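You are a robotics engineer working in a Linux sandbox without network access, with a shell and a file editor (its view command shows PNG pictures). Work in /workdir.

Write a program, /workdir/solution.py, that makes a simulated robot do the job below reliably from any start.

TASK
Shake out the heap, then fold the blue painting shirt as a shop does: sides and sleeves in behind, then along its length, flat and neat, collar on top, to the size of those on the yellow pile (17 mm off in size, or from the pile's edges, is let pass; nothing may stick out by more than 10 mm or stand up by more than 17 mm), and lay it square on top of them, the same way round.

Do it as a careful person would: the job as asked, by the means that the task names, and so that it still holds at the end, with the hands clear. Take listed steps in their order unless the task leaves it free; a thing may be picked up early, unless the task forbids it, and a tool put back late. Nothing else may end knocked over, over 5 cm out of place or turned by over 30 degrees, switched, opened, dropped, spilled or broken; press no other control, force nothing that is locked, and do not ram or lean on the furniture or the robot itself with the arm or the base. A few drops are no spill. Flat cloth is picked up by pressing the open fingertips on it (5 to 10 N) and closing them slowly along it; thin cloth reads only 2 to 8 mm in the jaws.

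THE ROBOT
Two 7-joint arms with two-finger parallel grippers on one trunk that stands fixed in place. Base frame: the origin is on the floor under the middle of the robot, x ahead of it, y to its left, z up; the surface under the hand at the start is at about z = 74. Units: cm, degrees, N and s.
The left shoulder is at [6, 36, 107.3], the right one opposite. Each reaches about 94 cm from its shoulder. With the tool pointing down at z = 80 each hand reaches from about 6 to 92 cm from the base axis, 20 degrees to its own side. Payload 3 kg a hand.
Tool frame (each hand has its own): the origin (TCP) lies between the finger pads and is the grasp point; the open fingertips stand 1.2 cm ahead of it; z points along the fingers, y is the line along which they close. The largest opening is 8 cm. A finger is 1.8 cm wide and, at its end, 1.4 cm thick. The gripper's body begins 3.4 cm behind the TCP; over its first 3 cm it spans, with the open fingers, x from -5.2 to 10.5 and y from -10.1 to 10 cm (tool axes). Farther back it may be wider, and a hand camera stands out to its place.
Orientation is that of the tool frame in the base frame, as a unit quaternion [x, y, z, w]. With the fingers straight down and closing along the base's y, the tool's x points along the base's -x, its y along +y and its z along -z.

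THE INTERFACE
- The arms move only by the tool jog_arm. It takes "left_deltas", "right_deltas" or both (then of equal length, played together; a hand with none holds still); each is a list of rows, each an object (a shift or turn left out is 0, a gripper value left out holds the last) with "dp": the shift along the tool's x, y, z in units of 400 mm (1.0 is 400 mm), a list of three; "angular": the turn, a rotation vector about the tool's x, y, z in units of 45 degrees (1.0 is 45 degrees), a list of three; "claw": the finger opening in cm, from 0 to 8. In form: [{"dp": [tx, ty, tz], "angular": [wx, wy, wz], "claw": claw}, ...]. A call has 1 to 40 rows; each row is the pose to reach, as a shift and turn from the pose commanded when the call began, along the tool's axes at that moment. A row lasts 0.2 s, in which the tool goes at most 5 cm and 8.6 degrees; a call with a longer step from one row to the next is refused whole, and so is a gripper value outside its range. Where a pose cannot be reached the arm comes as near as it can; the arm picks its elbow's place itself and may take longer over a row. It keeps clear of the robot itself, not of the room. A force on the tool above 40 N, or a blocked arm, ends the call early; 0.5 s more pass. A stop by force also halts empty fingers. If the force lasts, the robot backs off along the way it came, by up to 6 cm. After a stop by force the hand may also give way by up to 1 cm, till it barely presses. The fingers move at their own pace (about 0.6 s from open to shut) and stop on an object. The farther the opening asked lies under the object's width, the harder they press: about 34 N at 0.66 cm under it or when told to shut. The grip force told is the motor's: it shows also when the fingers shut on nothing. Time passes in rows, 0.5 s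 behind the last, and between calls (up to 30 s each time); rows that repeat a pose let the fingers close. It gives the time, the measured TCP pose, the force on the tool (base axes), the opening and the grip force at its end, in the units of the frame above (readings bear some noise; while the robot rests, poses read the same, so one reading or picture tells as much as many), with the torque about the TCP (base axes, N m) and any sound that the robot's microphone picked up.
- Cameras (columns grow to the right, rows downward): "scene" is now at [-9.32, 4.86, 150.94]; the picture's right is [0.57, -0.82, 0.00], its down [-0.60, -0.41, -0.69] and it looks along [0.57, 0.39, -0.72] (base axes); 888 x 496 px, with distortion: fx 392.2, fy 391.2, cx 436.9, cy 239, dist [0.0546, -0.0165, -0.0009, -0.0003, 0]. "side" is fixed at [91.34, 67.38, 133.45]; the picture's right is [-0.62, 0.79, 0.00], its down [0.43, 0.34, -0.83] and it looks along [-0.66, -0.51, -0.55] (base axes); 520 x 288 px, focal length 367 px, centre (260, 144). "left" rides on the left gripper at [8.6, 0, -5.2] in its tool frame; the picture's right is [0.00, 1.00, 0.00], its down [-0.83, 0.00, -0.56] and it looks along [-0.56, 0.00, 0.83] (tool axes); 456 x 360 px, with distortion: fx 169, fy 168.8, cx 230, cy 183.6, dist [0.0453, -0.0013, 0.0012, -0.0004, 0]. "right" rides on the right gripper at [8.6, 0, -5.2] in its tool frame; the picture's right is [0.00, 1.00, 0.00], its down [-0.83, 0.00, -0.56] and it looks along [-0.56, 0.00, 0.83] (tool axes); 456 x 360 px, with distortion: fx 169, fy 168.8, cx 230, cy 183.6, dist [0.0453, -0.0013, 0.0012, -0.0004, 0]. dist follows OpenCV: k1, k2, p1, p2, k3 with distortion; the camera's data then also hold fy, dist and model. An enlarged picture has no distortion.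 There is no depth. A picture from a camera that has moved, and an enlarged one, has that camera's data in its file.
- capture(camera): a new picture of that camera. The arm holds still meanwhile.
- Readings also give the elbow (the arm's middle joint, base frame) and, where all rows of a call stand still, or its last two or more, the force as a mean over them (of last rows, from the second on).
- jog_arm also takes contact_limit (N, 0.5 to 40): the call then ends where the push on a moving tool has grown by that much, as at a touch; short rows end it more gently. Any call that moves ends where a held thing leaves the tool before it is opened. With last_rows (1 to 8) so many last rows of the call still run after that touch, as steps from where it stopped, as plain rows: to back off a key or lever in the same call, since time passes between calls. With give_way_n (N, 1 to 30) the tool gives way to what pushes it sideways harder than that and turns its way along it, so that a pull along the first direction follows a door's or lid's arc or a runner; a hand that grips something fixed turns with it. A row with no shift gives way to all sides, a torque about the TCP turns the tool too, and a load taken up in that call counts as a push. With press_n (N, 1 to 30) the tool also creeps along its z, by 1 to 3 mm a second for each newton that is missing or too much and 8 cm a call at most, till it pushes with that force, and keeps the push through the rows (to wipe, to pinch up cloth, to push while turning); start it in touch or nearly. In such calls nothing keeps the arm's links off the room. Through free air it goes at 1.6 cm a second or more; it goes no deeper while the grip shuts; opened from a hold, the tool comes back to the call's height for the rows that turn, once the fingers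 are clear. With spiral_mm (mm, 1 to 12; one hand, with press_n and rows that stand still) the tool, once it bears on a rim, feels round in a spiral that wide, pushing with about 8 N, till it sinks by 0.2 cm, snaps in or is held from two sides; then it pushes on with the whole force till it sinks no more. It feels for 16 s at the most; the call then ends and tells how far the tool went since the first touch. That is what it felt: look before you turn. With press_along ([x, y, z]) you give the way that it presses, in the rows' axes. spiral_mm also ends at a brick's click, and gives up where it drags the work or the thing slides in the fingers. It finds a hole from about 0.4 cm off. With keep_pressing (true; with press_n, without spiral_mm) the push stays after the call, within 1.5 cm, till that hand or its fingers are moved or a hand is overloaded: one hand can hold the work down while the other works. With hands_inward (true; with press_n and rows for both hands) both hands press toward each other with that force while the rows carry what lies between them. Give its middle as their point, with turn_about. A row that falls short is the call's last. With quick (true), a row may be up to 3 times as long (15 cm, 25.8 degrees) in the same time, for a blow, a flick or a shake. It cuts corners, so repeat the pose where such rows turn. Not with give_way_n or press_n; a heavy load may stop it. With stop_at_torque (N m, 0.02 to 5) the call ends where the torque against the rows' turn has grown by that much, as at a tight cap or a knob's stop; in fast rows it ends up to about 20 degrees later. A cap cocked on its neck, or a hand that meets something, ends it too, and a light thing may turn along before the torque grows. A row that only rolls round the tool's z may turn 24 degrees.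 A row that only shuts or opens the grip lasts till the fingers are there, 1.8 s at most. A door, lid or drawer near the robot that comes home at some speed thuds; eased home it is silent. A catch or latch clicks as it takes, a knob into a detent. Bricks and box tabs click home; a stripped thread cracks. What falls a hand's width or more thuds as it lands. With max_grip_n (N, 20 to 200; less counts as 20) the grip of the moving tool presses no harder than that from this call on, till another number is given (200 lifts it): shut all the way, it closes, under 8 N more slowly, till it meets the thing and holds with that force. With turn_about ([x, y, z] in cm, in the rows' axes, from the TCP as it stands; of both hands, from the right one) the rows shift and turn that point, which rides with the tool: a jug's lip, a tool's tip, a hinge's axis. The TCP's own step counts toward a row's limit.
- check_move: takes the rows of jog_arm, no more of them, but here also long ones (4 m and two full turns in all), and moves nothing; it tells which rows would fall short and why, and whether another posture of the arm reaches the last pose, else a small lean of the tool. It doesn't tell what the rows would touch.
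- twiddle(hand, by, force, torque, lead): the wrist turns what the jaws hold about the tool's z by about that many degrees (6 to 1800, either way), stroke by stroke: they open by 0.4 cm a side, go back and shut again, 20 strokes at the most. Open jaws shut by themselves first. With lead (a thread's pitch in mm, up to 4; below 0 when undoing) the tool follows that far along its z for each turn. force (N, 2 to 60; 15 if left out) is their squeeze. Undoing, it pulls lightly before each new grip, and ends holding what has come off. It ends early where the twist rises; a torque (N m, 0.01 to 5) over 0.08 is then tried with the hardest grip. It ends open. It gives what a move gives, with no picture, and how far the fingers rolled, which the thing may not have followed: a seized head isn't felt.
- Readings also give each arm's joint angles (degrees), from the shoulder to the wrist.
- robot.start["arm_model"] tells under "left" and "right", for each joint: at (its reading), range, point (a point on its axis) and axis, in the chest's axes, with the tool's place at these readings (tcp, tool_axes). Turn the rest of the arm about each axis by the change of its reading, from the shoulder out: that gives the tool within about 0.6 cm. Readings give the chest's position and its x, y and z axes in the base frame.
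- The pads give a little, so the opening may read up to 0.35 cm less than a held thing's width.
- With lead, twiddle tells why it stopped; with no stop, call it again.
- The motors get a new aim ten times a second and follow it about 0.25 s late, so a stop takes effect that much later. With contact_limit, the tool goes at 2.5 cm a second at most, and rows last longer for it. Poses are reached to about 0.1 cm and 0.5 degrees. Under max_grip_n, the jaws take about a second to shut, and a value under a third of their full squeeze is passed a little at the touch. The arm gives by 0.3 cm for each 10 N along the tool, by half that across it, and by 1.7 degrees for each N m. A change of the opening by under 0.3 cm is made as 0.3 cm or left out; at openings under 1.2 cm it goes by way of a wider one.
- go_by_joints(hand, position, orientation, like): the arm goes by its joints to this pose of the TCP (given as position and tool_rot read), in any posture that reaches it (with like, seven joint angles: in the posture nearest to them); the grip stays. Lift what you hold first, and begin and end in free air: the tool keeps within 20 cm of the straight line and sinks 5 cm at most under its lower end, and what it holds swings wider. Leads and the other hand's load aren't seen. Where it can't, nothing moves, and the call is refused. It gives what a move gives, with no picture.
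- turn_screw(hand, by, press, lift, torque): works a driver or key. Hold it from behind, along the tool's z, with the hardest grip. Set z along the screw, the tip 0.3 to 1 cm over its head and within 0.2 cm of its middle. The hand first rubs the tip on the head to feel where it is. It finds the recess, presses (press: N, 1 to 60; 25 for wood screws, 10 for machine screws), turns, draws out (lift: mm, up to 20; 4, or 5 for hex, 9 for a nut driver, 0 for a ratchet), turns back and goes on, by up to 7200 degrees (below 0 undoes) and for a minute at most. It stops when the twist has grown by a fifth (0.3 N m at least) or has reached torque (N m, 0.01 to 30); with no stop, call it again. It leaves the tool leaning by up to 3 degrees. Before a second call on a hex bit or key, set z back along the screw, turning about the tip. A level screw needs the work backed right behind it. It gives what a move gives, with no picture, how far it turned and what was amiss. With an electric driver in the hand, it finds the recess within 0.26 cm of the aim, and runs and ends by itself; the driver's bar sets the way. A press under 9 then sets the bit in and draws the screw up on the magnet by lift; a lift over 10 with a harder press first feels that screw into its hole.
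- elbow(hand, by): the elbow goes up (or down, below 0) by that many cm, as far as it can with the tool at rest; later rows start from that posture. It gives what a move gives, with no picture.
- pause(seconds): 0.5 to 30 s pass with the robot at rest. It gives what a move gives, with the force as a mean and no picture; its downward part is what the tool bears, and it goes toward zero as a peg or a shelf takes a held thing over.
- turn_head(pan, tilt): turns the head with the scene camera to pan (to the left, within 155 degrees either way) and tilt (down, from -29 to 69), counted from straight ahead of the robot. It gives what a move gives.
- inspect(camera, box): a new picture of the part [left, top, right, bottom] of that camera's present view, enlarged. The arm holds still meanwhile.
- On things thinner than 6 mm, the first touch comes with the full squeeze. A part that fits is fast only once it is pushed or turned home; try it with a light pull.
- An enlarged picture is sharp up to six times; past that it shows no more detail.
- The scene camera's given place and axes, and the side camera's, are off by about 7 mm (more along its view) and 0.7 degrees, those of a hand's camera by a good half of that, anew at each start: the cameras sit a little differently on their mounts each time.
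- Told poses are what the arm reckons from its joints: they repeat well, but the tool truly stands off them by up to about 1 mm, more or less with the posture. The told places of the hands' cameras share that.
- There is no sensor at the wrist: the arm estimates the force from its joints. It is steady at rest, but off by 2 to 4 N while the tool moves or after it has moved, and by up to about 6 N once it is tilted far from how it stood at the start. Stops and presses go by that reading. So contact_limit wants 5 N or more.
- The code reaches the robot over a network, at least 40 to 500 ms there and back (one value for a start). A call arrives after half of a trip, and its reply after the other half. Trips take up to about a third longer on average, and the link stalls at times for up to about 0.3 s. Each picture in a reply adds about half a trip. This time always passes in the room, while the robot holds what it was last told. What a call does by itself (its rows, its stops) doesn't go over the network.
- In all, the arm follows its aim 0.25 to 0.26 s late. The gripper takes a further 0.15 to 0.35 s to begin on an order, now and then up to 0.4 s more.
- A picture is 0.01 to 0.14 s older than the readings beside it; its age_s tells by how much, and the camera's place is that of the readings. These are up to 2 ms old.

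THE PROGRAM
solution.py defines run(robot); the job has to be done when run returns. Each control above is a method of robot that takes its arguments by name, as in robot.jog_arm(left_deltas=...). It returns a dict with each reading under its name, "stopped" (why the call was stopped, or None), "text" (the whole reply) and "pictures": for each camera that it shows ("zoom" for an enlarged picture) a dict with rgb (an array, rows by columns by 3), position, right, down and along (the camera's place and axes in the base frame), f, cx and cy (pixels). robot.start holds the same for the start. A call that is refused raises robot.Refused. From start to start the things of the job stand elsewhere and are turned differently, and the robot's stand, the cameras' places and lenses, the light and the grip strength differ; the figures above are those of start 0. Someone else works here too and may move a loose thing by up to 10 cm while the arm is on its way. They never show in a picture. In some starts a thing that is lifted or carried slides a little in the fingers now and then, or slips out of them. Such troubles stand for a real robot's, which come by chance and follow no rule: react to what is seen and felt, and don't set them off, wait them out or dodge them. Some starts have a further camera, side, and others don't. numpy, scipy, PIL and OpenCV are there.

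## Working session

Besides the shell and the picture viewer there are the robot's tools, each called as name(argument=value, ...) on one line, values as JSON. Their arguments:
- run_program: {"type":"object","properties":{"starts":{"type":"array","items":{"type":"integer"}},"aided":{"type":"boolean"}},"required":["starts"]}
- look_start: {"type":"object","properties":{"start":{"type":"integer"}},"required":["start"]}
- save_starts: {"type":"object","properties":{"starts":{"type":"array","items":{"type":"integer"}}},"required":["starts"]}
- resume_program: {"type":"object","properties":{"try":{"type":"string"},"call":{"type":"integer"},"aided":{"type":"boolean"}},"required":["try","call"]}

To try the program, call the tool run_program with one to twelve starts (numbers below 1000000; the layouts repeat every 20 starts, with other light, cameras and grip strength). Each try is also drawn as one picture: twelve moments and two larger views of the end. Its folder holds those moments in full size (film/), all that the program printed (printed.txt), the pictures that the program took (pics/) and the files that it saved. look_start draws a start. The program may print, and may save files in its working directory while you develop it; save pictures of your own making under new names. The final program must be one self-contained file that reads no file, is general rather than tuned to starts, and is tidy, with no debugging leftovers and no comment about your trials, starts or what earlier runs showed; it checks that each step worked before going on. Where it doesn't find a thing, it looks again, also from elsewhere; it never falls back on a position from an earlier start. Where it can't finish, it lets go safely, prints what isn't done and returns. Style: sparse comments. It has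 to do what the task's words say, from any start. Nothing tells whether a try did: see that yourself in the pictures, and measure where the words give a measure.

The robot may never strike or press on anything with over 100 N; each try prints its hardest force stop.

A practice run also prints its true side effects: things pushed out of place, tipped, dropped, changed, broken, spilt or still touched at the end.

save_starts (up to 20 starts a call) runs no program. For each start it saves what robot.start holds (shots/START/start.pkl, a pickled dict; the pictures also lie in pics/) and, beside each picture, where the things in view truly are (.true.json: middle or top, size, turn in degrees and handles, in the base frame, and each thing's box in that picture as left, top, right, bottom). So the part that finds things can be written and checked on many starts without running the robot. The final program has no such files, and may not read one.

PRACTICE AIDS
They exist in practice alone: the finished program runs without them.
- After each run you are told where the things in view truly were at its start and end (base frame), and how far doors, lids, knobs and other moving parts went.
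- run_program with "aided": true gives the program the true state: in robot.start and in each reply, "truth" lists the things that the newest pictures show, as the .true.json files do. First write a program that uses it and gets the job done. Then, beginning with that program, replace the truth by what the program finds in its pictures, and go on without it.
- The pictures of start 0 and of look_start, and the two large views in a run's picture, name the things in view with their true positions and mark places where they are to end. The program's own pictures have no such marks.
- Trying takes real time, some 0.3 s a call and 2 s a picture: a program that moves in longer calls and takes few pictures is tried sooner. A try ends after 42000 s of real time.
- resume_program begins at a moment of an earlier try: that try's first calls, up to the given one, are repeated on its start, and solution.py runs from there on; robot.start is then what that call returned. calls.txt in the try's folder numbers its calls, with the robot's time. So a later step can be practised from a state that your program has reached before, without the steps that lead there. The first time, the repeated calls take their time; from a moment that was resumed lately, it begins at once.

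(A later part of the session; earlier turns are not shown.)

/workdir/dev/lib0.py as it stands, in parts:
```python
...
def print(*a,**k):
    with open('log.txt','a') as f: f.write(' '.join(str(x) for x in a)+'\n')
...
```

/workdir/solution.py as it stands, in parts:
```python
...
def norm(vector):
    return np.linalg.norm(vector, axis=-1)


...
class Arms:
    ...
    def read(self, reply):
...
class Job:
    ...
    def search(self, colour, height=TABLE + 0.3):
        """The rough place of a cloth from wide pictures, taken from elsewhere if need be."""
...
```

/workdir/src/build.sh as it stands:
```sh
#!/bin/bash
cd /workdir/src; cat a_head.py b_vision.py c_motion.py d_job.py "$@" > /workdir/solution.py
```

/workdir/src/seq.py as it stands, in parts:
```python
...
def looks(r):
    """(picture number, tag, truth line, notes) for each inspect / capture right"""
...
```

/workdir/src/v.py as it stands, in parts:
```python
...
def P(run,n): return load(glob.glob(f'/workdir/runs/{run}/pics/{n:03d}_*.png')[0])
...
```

View /workdir/dev/v.jpg

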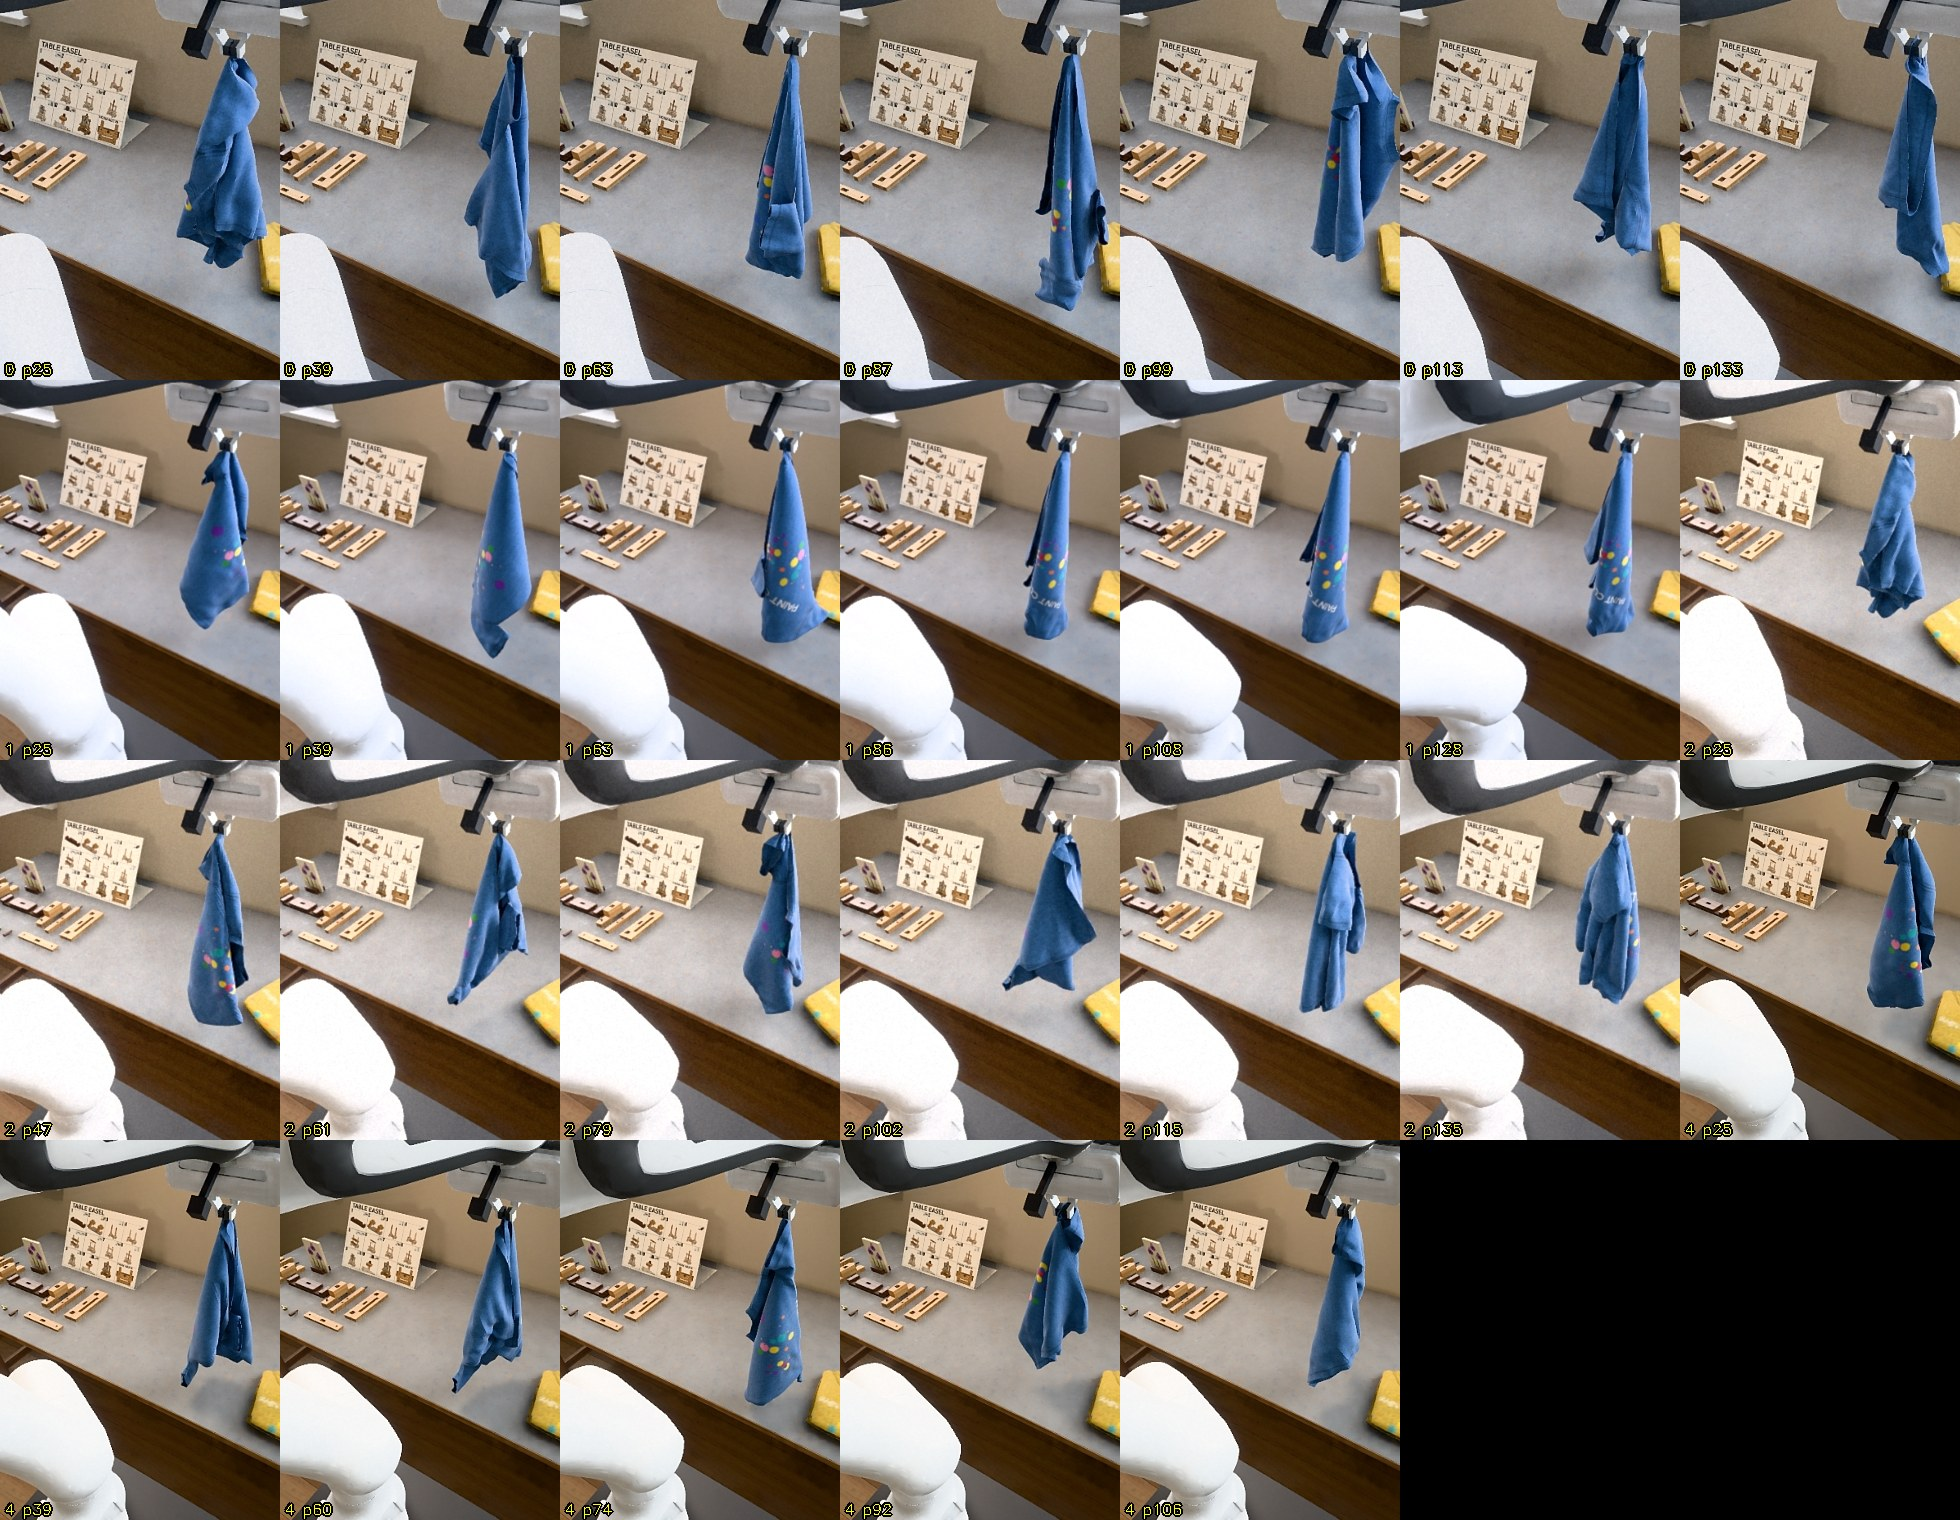

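```bash
cd /workdir/src; grep -A11 "^#50 " ../runs/023_start0/printed.txt | cut -c1-260; sed -n 50,58p ../runs/023_start0/calls.txt | cut -c1-300; ./build.sh; cat > tc.py <<'E'
from seq import *
g={}; exec(open('/workdir/solution.py').read(),g)
for r in sys.argv[1:]:
    for e in looks(r):
        if 'see_shirt' in e[1]:
            s=g['find_cloth'](P(r,e[0]),'blue',34.8); c=g['find_collar'](s,0,14)
            m=re.search(r'neck=(\S+)',e[2]); n=np.array(ast.literal_eval(m[1]))[:2] if m else np.zeros(2)
            if c: print(r,e[0],'misfit %.1f'%c.misfit,np.round(c.flanks,1),'off %.1f'%np.linalg.norm(c.back-n),np.round(c.grips).tolist())
E
python3 tc.py 023_start0 023_start1 023_start2 023_start4
```

```text
#50 t=127.3 r=1731 shake_out/trail | l [63.6,71.1,78.3] w0.36 F[0,-2,0] q[-34,39,45] | r [44.3,19.8,100.1] w7.98 F[0,1,1] q[7,-3,61] 
  #51 snap scene
  #52 capture right shake_out/trailing_tip
     truth corners=[[38.9,33.0,75.2],[49.0,27.8,76.0],[65.0,71.5,75.9],[61.6,71.1,76.8]] own_corners=[[64.1,71.0,76.7],[52.3,53.3,74.1],[45.8,31.9,74.1],[50.1,40.6,77.1]] neck=[48.9,30.8,76.2] top_z=78.3
  #53 CHECK shake_out/pick/descend: right hand would fall short: row 2, 3 (row 2: the arm would meet the other arm; short by 8.3 cm and 31.0 degrees; another posture of the arm reaches the last pose)
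  #54 CHECK shake_out/pick/descend: right hand would fall short: row 2, 3 (row 2: the arm would meet the other arm; short by 8.3 cm and 22.0 degrees; another posture of the arm reaches the last pose)
  #55 CHECK shake_out/pick/descend: right hand would fall short: row 2, 3, 4 (row 2: the arm would meet the other arm; short by 1.2 cm and 6.0 degrees; another posture of the arm reaches the last pose)
  #56 CHECK shake_out/pick/descend: right hand would fall short: row 1, 2, 3 (row 1: the arm would meet the other arm; short by 8.4 cm and 12.0 degrees; another posture of the arm reaches the last pose)
  #57 CHECK shake_out/pick/descend: right hand would fall short: row 2, 3, 4 (row 2: the arm would meet the other arm; short by 1.2 cm and 7.0 degrees; another posture of the arm reaches the last pose)
  #58 CHECK shake_out/pick/descend: right hand would fall short: row 1, 2, 3 (row 1: the arm would meet the other arm; short by 8.4 cm and 0.0 degrees; another posture of the arm reaches the last pose)
  #59 CHECK shake_out/pick/descend: right hand would fall short: row 3, 4, 5 (row 3: the arm would meet the other arm; short by 3.0 cm and 22.0 degrees; another posture of the arm reaches the last pose)
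Starting again, as the hands cannot reach the next grip.
50 127.3 s jog_arm
51 127.5 s capture
52 127.9 s capture
53 128.3 s check_move
54 128.5 s check_move
55 128.7 s check_move
56 128.9 s check_move
57 129.2 s check_move
58 129.4 s check_move
023_start0 107 misfit 1.9 [8.2 8.2] off 0.2 [[62.0, 47.0], [67.0, 70.0]]
023_start1 56 misfit 2.5 [3.7 8.2] off 0.2 [[51.0, 29.0], [66.0, 42.0]]
023_start2 18 misfit 13.9 [4.1 7.2] off 2.8 [[51.0, 46.0], [55.0, 29.0]]
023_start2 32 misfit 9.7 [8.  8.2] off 10.8 [[51.0, 50.0], [49.0, 30.0]]
023_start2 41 misfit 9.2 [8.  8.3] off 10.7 [[51.0, 50.0], [49.0, 30.0]]
023_start2 55 misfit 2.9 [5.6 8.2] off 0.8 [[53.0, 40.0], [62.0, 58.0]]
023_start2 73 misfit 9.7 [8.1 8.2] off 0.8 [[47.0, 45.0], [67.0, 50.0]]
023_start2 96 misfit 2.0 [8.1 8.2] off 1.1 [[63.0, 46.0], [49.0, 65.0]]
```

```bash
cd /workdir/src; ls -la; wc -l *.py; cat a_head.py b_vision.py
```

```text
total 136
drwxr-xr-x 2 agent agent  4096 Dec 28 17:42 .
drwxr-xr-x 8 agent agent  4096 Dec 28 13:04 ..
-rw-r--r-- 1 agent agent  1554 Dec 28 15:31 a_head.py
-rw-r--r-- 1 agent agent  9592 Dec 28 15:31 b_vision.py
-rwxr-xr-x 1 agent agent   104 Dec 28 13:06 build.sh
-rw-r--r-- 1 agent agent  7172 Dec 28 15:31 c_motion.py
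-rw-r--r-- 1 agent agent 28032 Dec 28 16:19 d_job.py
-rw-r--r-- 1 agent agent   239 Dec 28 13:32 ed.py
-rw-r--r-- 1 agent agent  9117 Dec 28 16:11 mock2.py
-rw-r--r-- 1 agent agent  1273 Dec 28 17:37 seq.py
-rw-r--r-- 1 agent agent  1033 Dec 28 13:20 t1.py
-rw-r--r-- 1 agent agent   765 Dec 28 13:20 t2.py
-rw-r--r-- 1 agent agent   187 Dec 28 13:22 t3.py
-rw-r--r-- 1 agent agent   188 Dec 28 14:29 t4.py
-rw-r--r-- 1 agent agent   472 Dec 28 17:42 tc.py
-rw-r--r-- 1 agent agent  1234 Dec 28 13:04 tv.py
-rw-r--r-- 1 agent agent  1819 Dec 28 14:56 v.py
-rw-r--r-- 1 agent agent   864 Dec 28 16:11 y_all.py
-rw-r--r-- 1 agent agent   711 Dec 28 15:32 y_back.py
-rw-r--r-- 1 agent agent   806 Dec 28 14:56 y_pat.py
-rw-r--r-- 1 agent agent  1352 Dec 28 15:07 y_pin.py
-rw-r--r-- 1 agent agent   384 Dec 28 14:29 y_place.py
-rw-r--r-- 1 agent agent  3495 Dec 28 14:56 z_dev.py
   49 a_head.py
  199 b_vision.py
  160 c_motion.py
  506 d_job.py
    4 ed.py
  127 mock2.py
   24 seq.py
   15 t1.py
   15 t2.py
    3 t3.py
    3 t4.py
    8 tc.py
   19 tv.py
   30 v.py
   25 y_all.py
   22 y_back.py
   21 y_pat.py
   27 y_pin.py
   12 y_place.py
   82 z_dev.py
 1351 total
"""Shakes out the blue shirt, folds it like the yellow ones and lays it on their pile.

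Lengths are in cm and angles in degrees, in the base frame. A hand's pose is the array
[x, y, z, yaw, lean_x, lean_y, opening]: at yaw 0 the fingers close along y and the camera is
toward -x; the lean points where the fingers point, and its length is their tilt.
"""
from contextlib import suppress
from itertools import product

import cv2
import numpy as np
from scipy import ndimage as ndi
from scipy.spatial.transform import Rotation

TABLE = 74.0
TIME_LIMIT = 520
HANDS = ('left', 'right')
SHOULDER = {'left': np.array([6, 36, 107.3]), 'right': np.array([6, -36, 107.3])}
DOWN = Rotation.from_quat([0, 1, 0, 0])
HAND_CAMERA = np.array([8.6, 0, -5.2])
HAND_HULL = np.array([[10.4, 2, -3.9], [10.4, -2, -3.9], [3, 10, -3.7], [3, -10, -3.7],
                      [-3, 10, -3.7], [-3, -10, -3.7], [-5.2, 0, -3.4]])
ELBOW_UP = [0, 0, 0, 120, 0, 60, 0]
PARK = np.array([60., -28, 100, 20, 0, 0, 8])
WORK_AREA = np.array([60., 42])
CELL = 0.2
GRID = np.stack(np.meshgrid(np.arange(24, 104, CELL), np.arange(-24, 92, CELL), indexing='ij'), -1)


class Setback(Exception):
    """A step did not come out as planned."""


def unit(angle):
    return np.array([np.cos(np.radians(angle)), np.sin(np.radians(angle))])


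def heading(vector):
    return np.degrees(np.arctan2(vector[1], vector[0]))


def near(angle, middle, period=360):
    return (angle - middle + period / 2) % period - period / 2 + middle


def norm(vector):
    return np.linalg.norm(vector, axis=-1)


# ---------------------------------------------------------------- seeing

def project(picture, points):
    offset = points - np.asarray(picture['position'])
    depth = offset @ picture['along']
    x, y = (offset @ picture[axis] / np.maximum(depth, 1e-3) for axis in ('right', 'down'))
    k1, k2, p1, p2, k3 = picture.get('dist', np.zeros(5))
    r2 = np.minimum(x * x + y * y, 4)
    gain = 1 + r2 * (k1 + r2 * (k2 + r2 * k3))
    x, y = (x * gain + 2 * p1 * x * y + p2 * (r2 + 2 * x * x),
            y * gain + 2 * p2 * x * y + p1 * (r2 + 2 * y * y))
    pixels = np.stack([picture['f'] * x + picture['cx'],
                       picture.get('fy', picture['f']) * y + picture['cy']], -1)
    return np.where(depth[..., None] > 0, pixels, -9).astype(np.float32)


def from_above(picture, height, grid=GRID):
    """Log colours of a level plane, and where the picture shows it."""
    pixels = project(picture, np.dstack([grid, np.full(grid.shape[:2], height)]))
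    seen = ((pixels >= 0) & (pixels <= np.array(picture['rgb'].shape[1::-1]) - 1)).all(-1)
    rgb = cv2.GaussianBlur(picture['rgb'], (0, 0), 0.7)
    rgb = cv2.remap(rgb, pixels, None, cv2.INTER_LINEAR, borderMode=cv2.BORDER_REPLICATE)
    return np.log(rgb.astype(np.float32) + 8), seen


def balanced(colours, where):
    """Log colours relative to the grey of the table."""
    grey = where & (np.ptp(colours, axis=-1) < 0.3)
    return colours - np.median(colours[grey if grey.any() else where], axis=0)


def patches(mask):
    labels, count = ndi.label(mask)
    sizes = np.bincount(labels.ravel(), minlength=count + 1)
    sizes[0] = 0
    return labels, sizes


def count_spots(cloth):
    return int((patches(ndi.binary_fill_holes(cloth) & ~cloth)[1] >= 4).sum())


def find_table_front(picture):
    colours, seen = from_above(picture, TABLE)
    other = norm(balanced(colours, seen & (GRID[..., 0] > 45))) > 0.35
    beyond = ((other & seen).sum(1) > 0.7 * seen.sum(1)) & (GRID[:, 0, 0] < 45)
    if not beyond.any():
        raise Setback('the front edge of the table is not in view')
    return GRID[beyond, 0, 0].max()


def find_cloth(picture, colour, front, height=TABLE + 0.3):
    """The largest blue or yellow cloth on the table, or None."""
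    colours, seen = from_above(picture, height)
    on_table = seen & (GRID[..., 0] > front + 0.5)
    if not on_table.any():
        return None
    colours = balanced(colours, on_table)
    red, green, blue = np.moveaxis(colours, -1, 0)
    if colour == 'blue':
        plain = seen & (blue - red > 0.38) & (blue > green) & (blue > np.where(on_table, -1.7, -0.6))
    else:
        plain = on_table & (red - blue > 0.42) & (red - green < 0.3) & (red > -0.9)
    labels, sizes = patches(ndi.binary_opening(plain, iterations=2))
    if sizes.max() * CELL ** 2 < 60:
        return None
    body = labels == sizes.argmax()
    # Printed spots on the rim belong to the cloth.
    labels, sizes = patches(on_table & ~plain & (np.ptp(colours, axis=-1) > 0.25) & (colours.max(-1) > -0.5))
    spots = (sizes * CELL ** 2 < 9)[labels] & (labels > 0)
    whole = ndi.binary_closing(body | spots | plain & ndi.binary_dilation(body, iterations=3))
    whole = ndi.binary_fill_holes(ndi.binary_propagation(body, mask=ndi.binary_opening(whole) | body))
    return Shape(whole, whole & plain, seen)


class Shape:
    """A cloth seen from above; its outline runs counter-clockwise in even steps."""
    STEP = 0.25

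    def __init__(self, mask, plain, seen):
        self.mask, self.plain = mask, plain
        self.points = GRID[mask]
        self.centre = self.points.mean(0)
        self.cut_off = (ndi.binary_dilation(mask, iterations=2) & ~seen & (GRID[..., 0] > 36)).any()
        contour = max(cv2.findContours(mask.astype(np.uint8), cv2.RETR_EXTERNAL, cv2.CHAIN_APPROX_NONE)[0], key=len)
        line = ndi.gaussian_filter1d(GRID[contour[:, 0, 1], contour[:, 0, 0]], 1, axis=0, mode='wrap')
        if cv2.contourArea(line.astype(np.float32), True) < 0:
            line = line[::-1]
        line = np.vstack([line, line[:1]])
        run = np.r_[0, np.cumsum(norm(np.diff(line, axis=0)))]
        line = np.stack([np.interp(np.arange(0, run[-1], self.STEP), run, c) for c in line.T], -1)
        tangent = np.roll(line, -3, 0) - np.roll(line, 3, 0)
        self.normal = tangent[:, ::-1] * [1, -1] / np.maximum(norm(tangent), 1e-6)[:, None]
        self.outline = line + self.normal * CELL / 2

    def covers(self, points):
        cells = np.round((points - GRID[0, 0]) / CELL).astype(int)
        cells = np.clip(cells, 0, np.array(self.mask.shape) - 1)
        return self.mask[cells[..., 0], cells[..., 1]]

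    def rim(self, inside, way):
        """Where a line from a point of the cloth leaves it for good."""
        line = inside + np.arange(0, 40, 0.1)[:, None] * way
        hits = np.nonzero(self.covers(line))[0]
        if not len(hits):
            raise Setback('the shirt does not lie as expected')
        return line[hits[-1]]

    def farthest(self, way):
        return self.outline[np.argmax(self.outline @ way)]

    def side(self, facing):
        """The straight side that faces about this way: a point on it and the way it truly faces."""
        for _ in range(2):
            out = unit(facing)
            points = self.outline[(self.normal @ out > 0.92) & ((self.outline - self.centre) @ out > 0)]
            if len(points) < 20:
                raise Setback('the cloth has no straight side')
            line = cv2.fitLine(points.astype(np.float32), cv2.DIST_HUBER, 0.2, 0.01, 0.01).ravel()
            facing = near(heading(line) + 90, facing, 180)
        return line[2:].astype(float), facing

    def tip(self, score, front):
        """The outline's best point on the table, and the way into the cloth from there."""
        tip = self.outline[np.argmax(score(self.outline) - 100 * (self.outline[:, 0] < front + 1))]
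        return tip, heading(self.points[norm(self.points - tip) < 5].mean(0) - tip)


class Collar:
    """Two points of an outline taken as the corners of the collar, with the shoulders beside them."""

    def __init__(self, shape, first, last):
        line = np.roll(shape.outline, -first, 0)
        count = (last - first) % len(line)
        a, b = line[0], line[count]
        width = norm(b - a)
        self.middle, self.facing = (a + b) / 2, heading(b - a) - 90
        up, across = unit(self.facing), unit(self.facing + 90)
        depth = (a - line[:count + 1]) @ up
        bow = np.sin(np.linspace(0, np.pi, count + 1)) ** 0.7
        dip = depth @ bow / (bow @ bow)
        self.back = self.middle - up * dip
        self.misfit = ((width - 9.6) / 1.1) ** 2 + ((dip - 1.3) / 0.5) ** 2 + np.mean((depth - dip * bow) ** 2) / 0.03
        behind = self.middle - np.array([[4, 0], [8, 0], [8, 5], [8, -5], [12, 0]]) @ [up, across]
        self.misfit += 10 * (~shape.covers(behind)).sum()
        self.grips, self.flanks = [], []
        for flank, out in ((line[:-45:-1], -across), (line[count:count + 44], across)):
            end = 14
            while end < 34 and self.bulge(flank[5:end + 3]) < 0.6:
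                end += 1
            way = (flank[end] - flank[5]) / norm(flank[end] - flank[5])
            slope = heading([way @ out, -way @ up])
            step = (self.middle - flank[8]) @ up
            self.misfit += ((slope - 24) / 14) ** 2 + ((step - 1.4) / 0.7) ** 2
            self.grips.append(flank[end - 1] - 1.2 * (up * (way @ out) - out * (way @ up)))
            self.flanks.append(norm(flank[end - 1] - flank[0]))
        self.span = width - 0.8 + 0.87 * sum(self.flanks)

    @staticmethod
    def bulge(line):
        return np.abs((line - line[0]) @ unit(heading(line[-1] - line[0]) + 90)).max()


def find_collar(shape, flank, misfit):
    """The best collar whose shoulders run straight for this length, or None."""
    before, after = np.roll(shape.normal, 3, 0), np.roll(shape.normal, -3, 0)
    bend = np.arctan2(before[:, 0] * after[:, 1] - before[:, 1] * after[:, 0], (before * after).sum(1))
    corners = np.nonzero((bend > 0.4) & (bend == ndi.maximum_filter1d(bend, 9, mode='wrap')))[0]
    found = [Collar(shape, first, last) for first, last in product(corners, corners)
             if 7.5 < (last - first) % len(bend) * shape.STEP < 14]
    found = [collar for collar in found if collar.misfit < misfit and min(collar.flanks) >= flank]
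    return min(found, key=lambda collar: collar.misfit, default=None)


class Pile:
    """The top yellow shirt; `facing` points from its fold to its collar."""

    def __init__(self, shape, top):
        self.top = top
        self.hull = cv2.convexHull(shape.outline.astype(np.float32))
        _, (a, b), angle = cv2.minAreaRect(self.hull)
        facing = angle if a > b else angle + 90
        facing = (shape.side(facing - 90)[1] + shape.side(facing + 90)[1]) / 2
        printed = GRID[ndi.binary_erosion(shape.mask, iterations=3) & ~shape.plain]
        if len(printed) and (printed.mean(0) - shape.centre) @ unit(facing) > 0:
            facing += 180
        self.facing = near(facing, 0)
        axes = np.array([unit(self.facing), unit(self.facing + 90)])
        local = shape.outline @ axes.T
        self.length, self.width = np.ptp(local, axis=0)
        self.centre = np.array([(local[:, 0].min() + local[:, 0].max()) / 2, shape.centre @ axes[1]]) @ axes

    def at(self, along, across):
        return self.centre + along * unit(self.facing) + across * unit(self.facing + 90)

    def distance(self, point):
        return -cv2.pointPolygonTest(self.hull, (float(point[0]), float(point[1])), True)
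```

```bash
cd /workdir/src; cat c_motion.py
```

```text
# ---------------------------------------------------------------- moving

def attitude(pose):
    yaw, lean_x, lean_y = np.radians(pose[3:6])
    return Rotation.from_rotvec([lean_y, -lean_x, 0]) * Rotation.from_rotvec([0, 0, yaw]) * DOWN


def tips_at(point, height, yaw, lean=(0, 0), opening=0.0):
    """The pose that has the fingertips around a point, with their lowest edge at this height."""
    pose = np.r_[point, 0, yaw, lean, opening].astype(float)
    axes = attitude(pose).as_matrix()
    pose[:2] -= 0.9 * axes[:2, 2]
    pose[2] = height + np.abs(axes[2]) @ (0.9, opening / 2 + 1.4, 1.2)
    return pose


def shifted(pose, way=(0, 0), up=0.0, opening=None):
    pose = pose + np.r_[way, up, 0, 0, 0, 0]
    if opening is not None:
        pose[6] = opening
    return pose


def stretch(hand, pose):
    """Distance from shoulder to wrist; the arm is straight at about 71.7."""
    axis = attitude(pose).apply([0, 0, 1])
    arm = pose[:3] - 21 * axis - SHOULDER[hand]
    return np.hypot(norm(arm - (arm @ axis) * axis) - 8.8, arm @ axis)


def outward(hand, point):
    return heading(point[:2] - SHOULDER[hand][:2])


def easy_yaw(hand, point, yaw):
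    """Of the two yaws that close along the same line, the one in the middle of the wrist's range."""
    return near(yaw, outward(hand, point) + (30 if hand == 'right' else -30), 180)


def turn_between(a, b):
    return abs(b[3] - a[3]) + norm(b[4:6] - a[4:6])


class Arms:
    """Moves the hands in step through keys: dicts of a pose per hand and, if wanted, a 'step' per row."""

    def __init__(self, robot):
        self.robot = robot
        self.pose = {hand: np.r_[np.zeros(6), robot.start[hand + '_grip_width']] for hand in HANDS}
        self.read(robot.start)

    def read(self, reply):
        self.state = reply
        for hand in HANDS:
            turn = Rotation.from_quat(reply[hand + '_tool_rot'])
            axis = turn.apply([0, 0, 1])
            lean = np.degrees(np.arctan2(norm(axis[:2]), -axis[2])) * unit(heading(axis))
            yaw = -(attitude(np.r_[0, 0, 0, 0, lean]).inv() * turn).as_rotvec(degrees=True)[2]
            old = self.pose[hand]
            self.pose[hand] = np.r_[reply[hand + '_position'], near(yaw, old[3]), lean, old[6]]

    def grip(self, hand):
        return self.state[hand + '_grip_width']

    def holds(self, hand):
        return self.pose[hand][6] == 0 and self.grip(hand) > 0.08

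    def trace(self, keys, coarse=False):
        paths = {hand: [self.pose[hand]] for hand in HANDS if any(hand in key for key in keys)}
        for key in keys:
            step, turn = (30, 45) if coarse else (key.get('step', 4.6), 8.4)
            legs = [(path, key.get(hand, path[-1])) for hand, path in paths.items()]
            count = max(int(max(norm(end[:3] - path[-1][:3]) / step, turn_between(path[-1], end) / turn)) + 1
                        for path, end in legs)
            for path, end in legs:
                leg = np.linspace(path[-1], end, count + 1)[1:]
                leg[:, 6] = end[6]
                path.extend(leg)
        return {hand: path[1:] for hand, path in paths.items()}

    def rows(self, paths):
        calls = {}
        for hand, path in paths.items():
            start = self.pose[hand]
            back, opening, turn = attitude(start).inv(), start[6], np.zeros(3)
            rows = calls[hand + '_deltas'] = []
            for pose in path:
                short = (back * attitude(pose)).as_rotvec(degrees=True)
                turn = min(short, short * (1 - 360 / max(norm(short), 1e-6)), key=lambda way: norm(way - turn))
                rows.append({'dp': (back.apply(pose[:3] - start[:3]) / 40).tolist(), 'angular': (turn / 45).tolist()})
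                if pose[6] != opening:
                    opening = rows[-1]['claw'] = float(pose[6])
        return calls

    def reaches(self, keys):
        paths = {hand: path[:40] for hand, path in self.trace(keys, coarse=True).items()}
        return 'every row is in reach' in self.robot.check_move(**self.rows(paths))['text']

    def jog(self, paths, **options):
        reply = self.robot.jog_arm(**self.rows(paths), **options)
        for hand, path in paths.items():
            self.pose[hand] = path[-1]
        self.read(reply)
        if reply['stopped']:
            raise Setback(f"a move was stopped: {reply['stopped']}")

    def move(self, *keys, holding=(), exact=True):
        paths = self.trace(keys)
        while any(paths.values()):
            count = max(1, min(sum(turn_between(self.pose[hand], pose) < 165 for pose in path[:40])
                               for hand, path in paths.items()))
            self.jog({hand: path[:count] for hand, path in paths.items()})
            for hand, path in paths.items():
                if exact and norm(self.pose[hand][:3] - path[count - 1][:3]) > 1.5:
                    raise Setback(f'the {hand} hand fell short')
            paths = {hand: path[count:] for hand, path in paths.items()}
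        self.check(holding)

    def check(self, hands):
        for hand in hands:
            if not self.holds(hand):
                raise Setback(f'the {hand} hand has no hold of the cloth')

    def shake(self, hands, depth, times):
        paths = {hand: [shifted(self.pose[hand], up=-depth), self.pose[hand]] * times + [self.pose[hand]] * 2
                 for hand in hands}
        self.jog(paths, quick=True)
        self.check(hands)

    def pinch(self, hands, force=7, slowly=False, creep=np.zeros(2)):
        """Presses the open fingertips on the cloth and shuts them; creep keeps one finger where it is."""
        count = int((max(self.pose[hand][6] for hand in hands) - 1.2) / 0.5) if slowly else 0
        paths = {}
        for hand in hands:
            pose = self.pose[hand]
            openings = [pose[6]] * (2 if slowly else 3) + list(np.linspace(pose[6], 1.2, count + 1)[1:]) + [0]
            paths[hand] = [shifted(pose, creep * (pose[6] - max(opening, 0.6)) / 2, 0, opening) for opening in openings]
        self.jog(paths, press_n=force)
        self.check(hands)

    def release(self, sweeps, opening=4.0, rise=8):
        """Opens, strokes the pinched ridge flat and rises."""
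        low = {}
        for hand in sweeps:
            pose = self.pose[hand]
            low[hand] = shifted(pose, up=abs(attitude(pose).as_matrix()[2, 1]) * opening / 2, opening=opening)
        self.move(low, *({hand: shifted(low[hand], sweep * part, up) for hand, sweep in sweeps.items()}
                         for part, up in ((0.5, 0), (1, 0), (1, rise))))

    def settle(self, hand, pose):
        """Goes to a pose by the joints if the arm has not got there, or only in a twisted posture."""
        joints = self.state[hand + '_joint angles']
        if abs(joints[2]) > 60 or abs(joints[4]) > 90 or norm(self.pose[hand][:3] - pose[:3]) > 1.5:
            with suppress(self.robot.Refused):
                reply = self.robot.go_by_joints(hand=hand, position=pose[:3].tolist(), like=ELBOW_UP,
                                                orientation=attitude(pose).as_quat().tolist())
                self.pose[hand] = pose
                self.read(reply)
```

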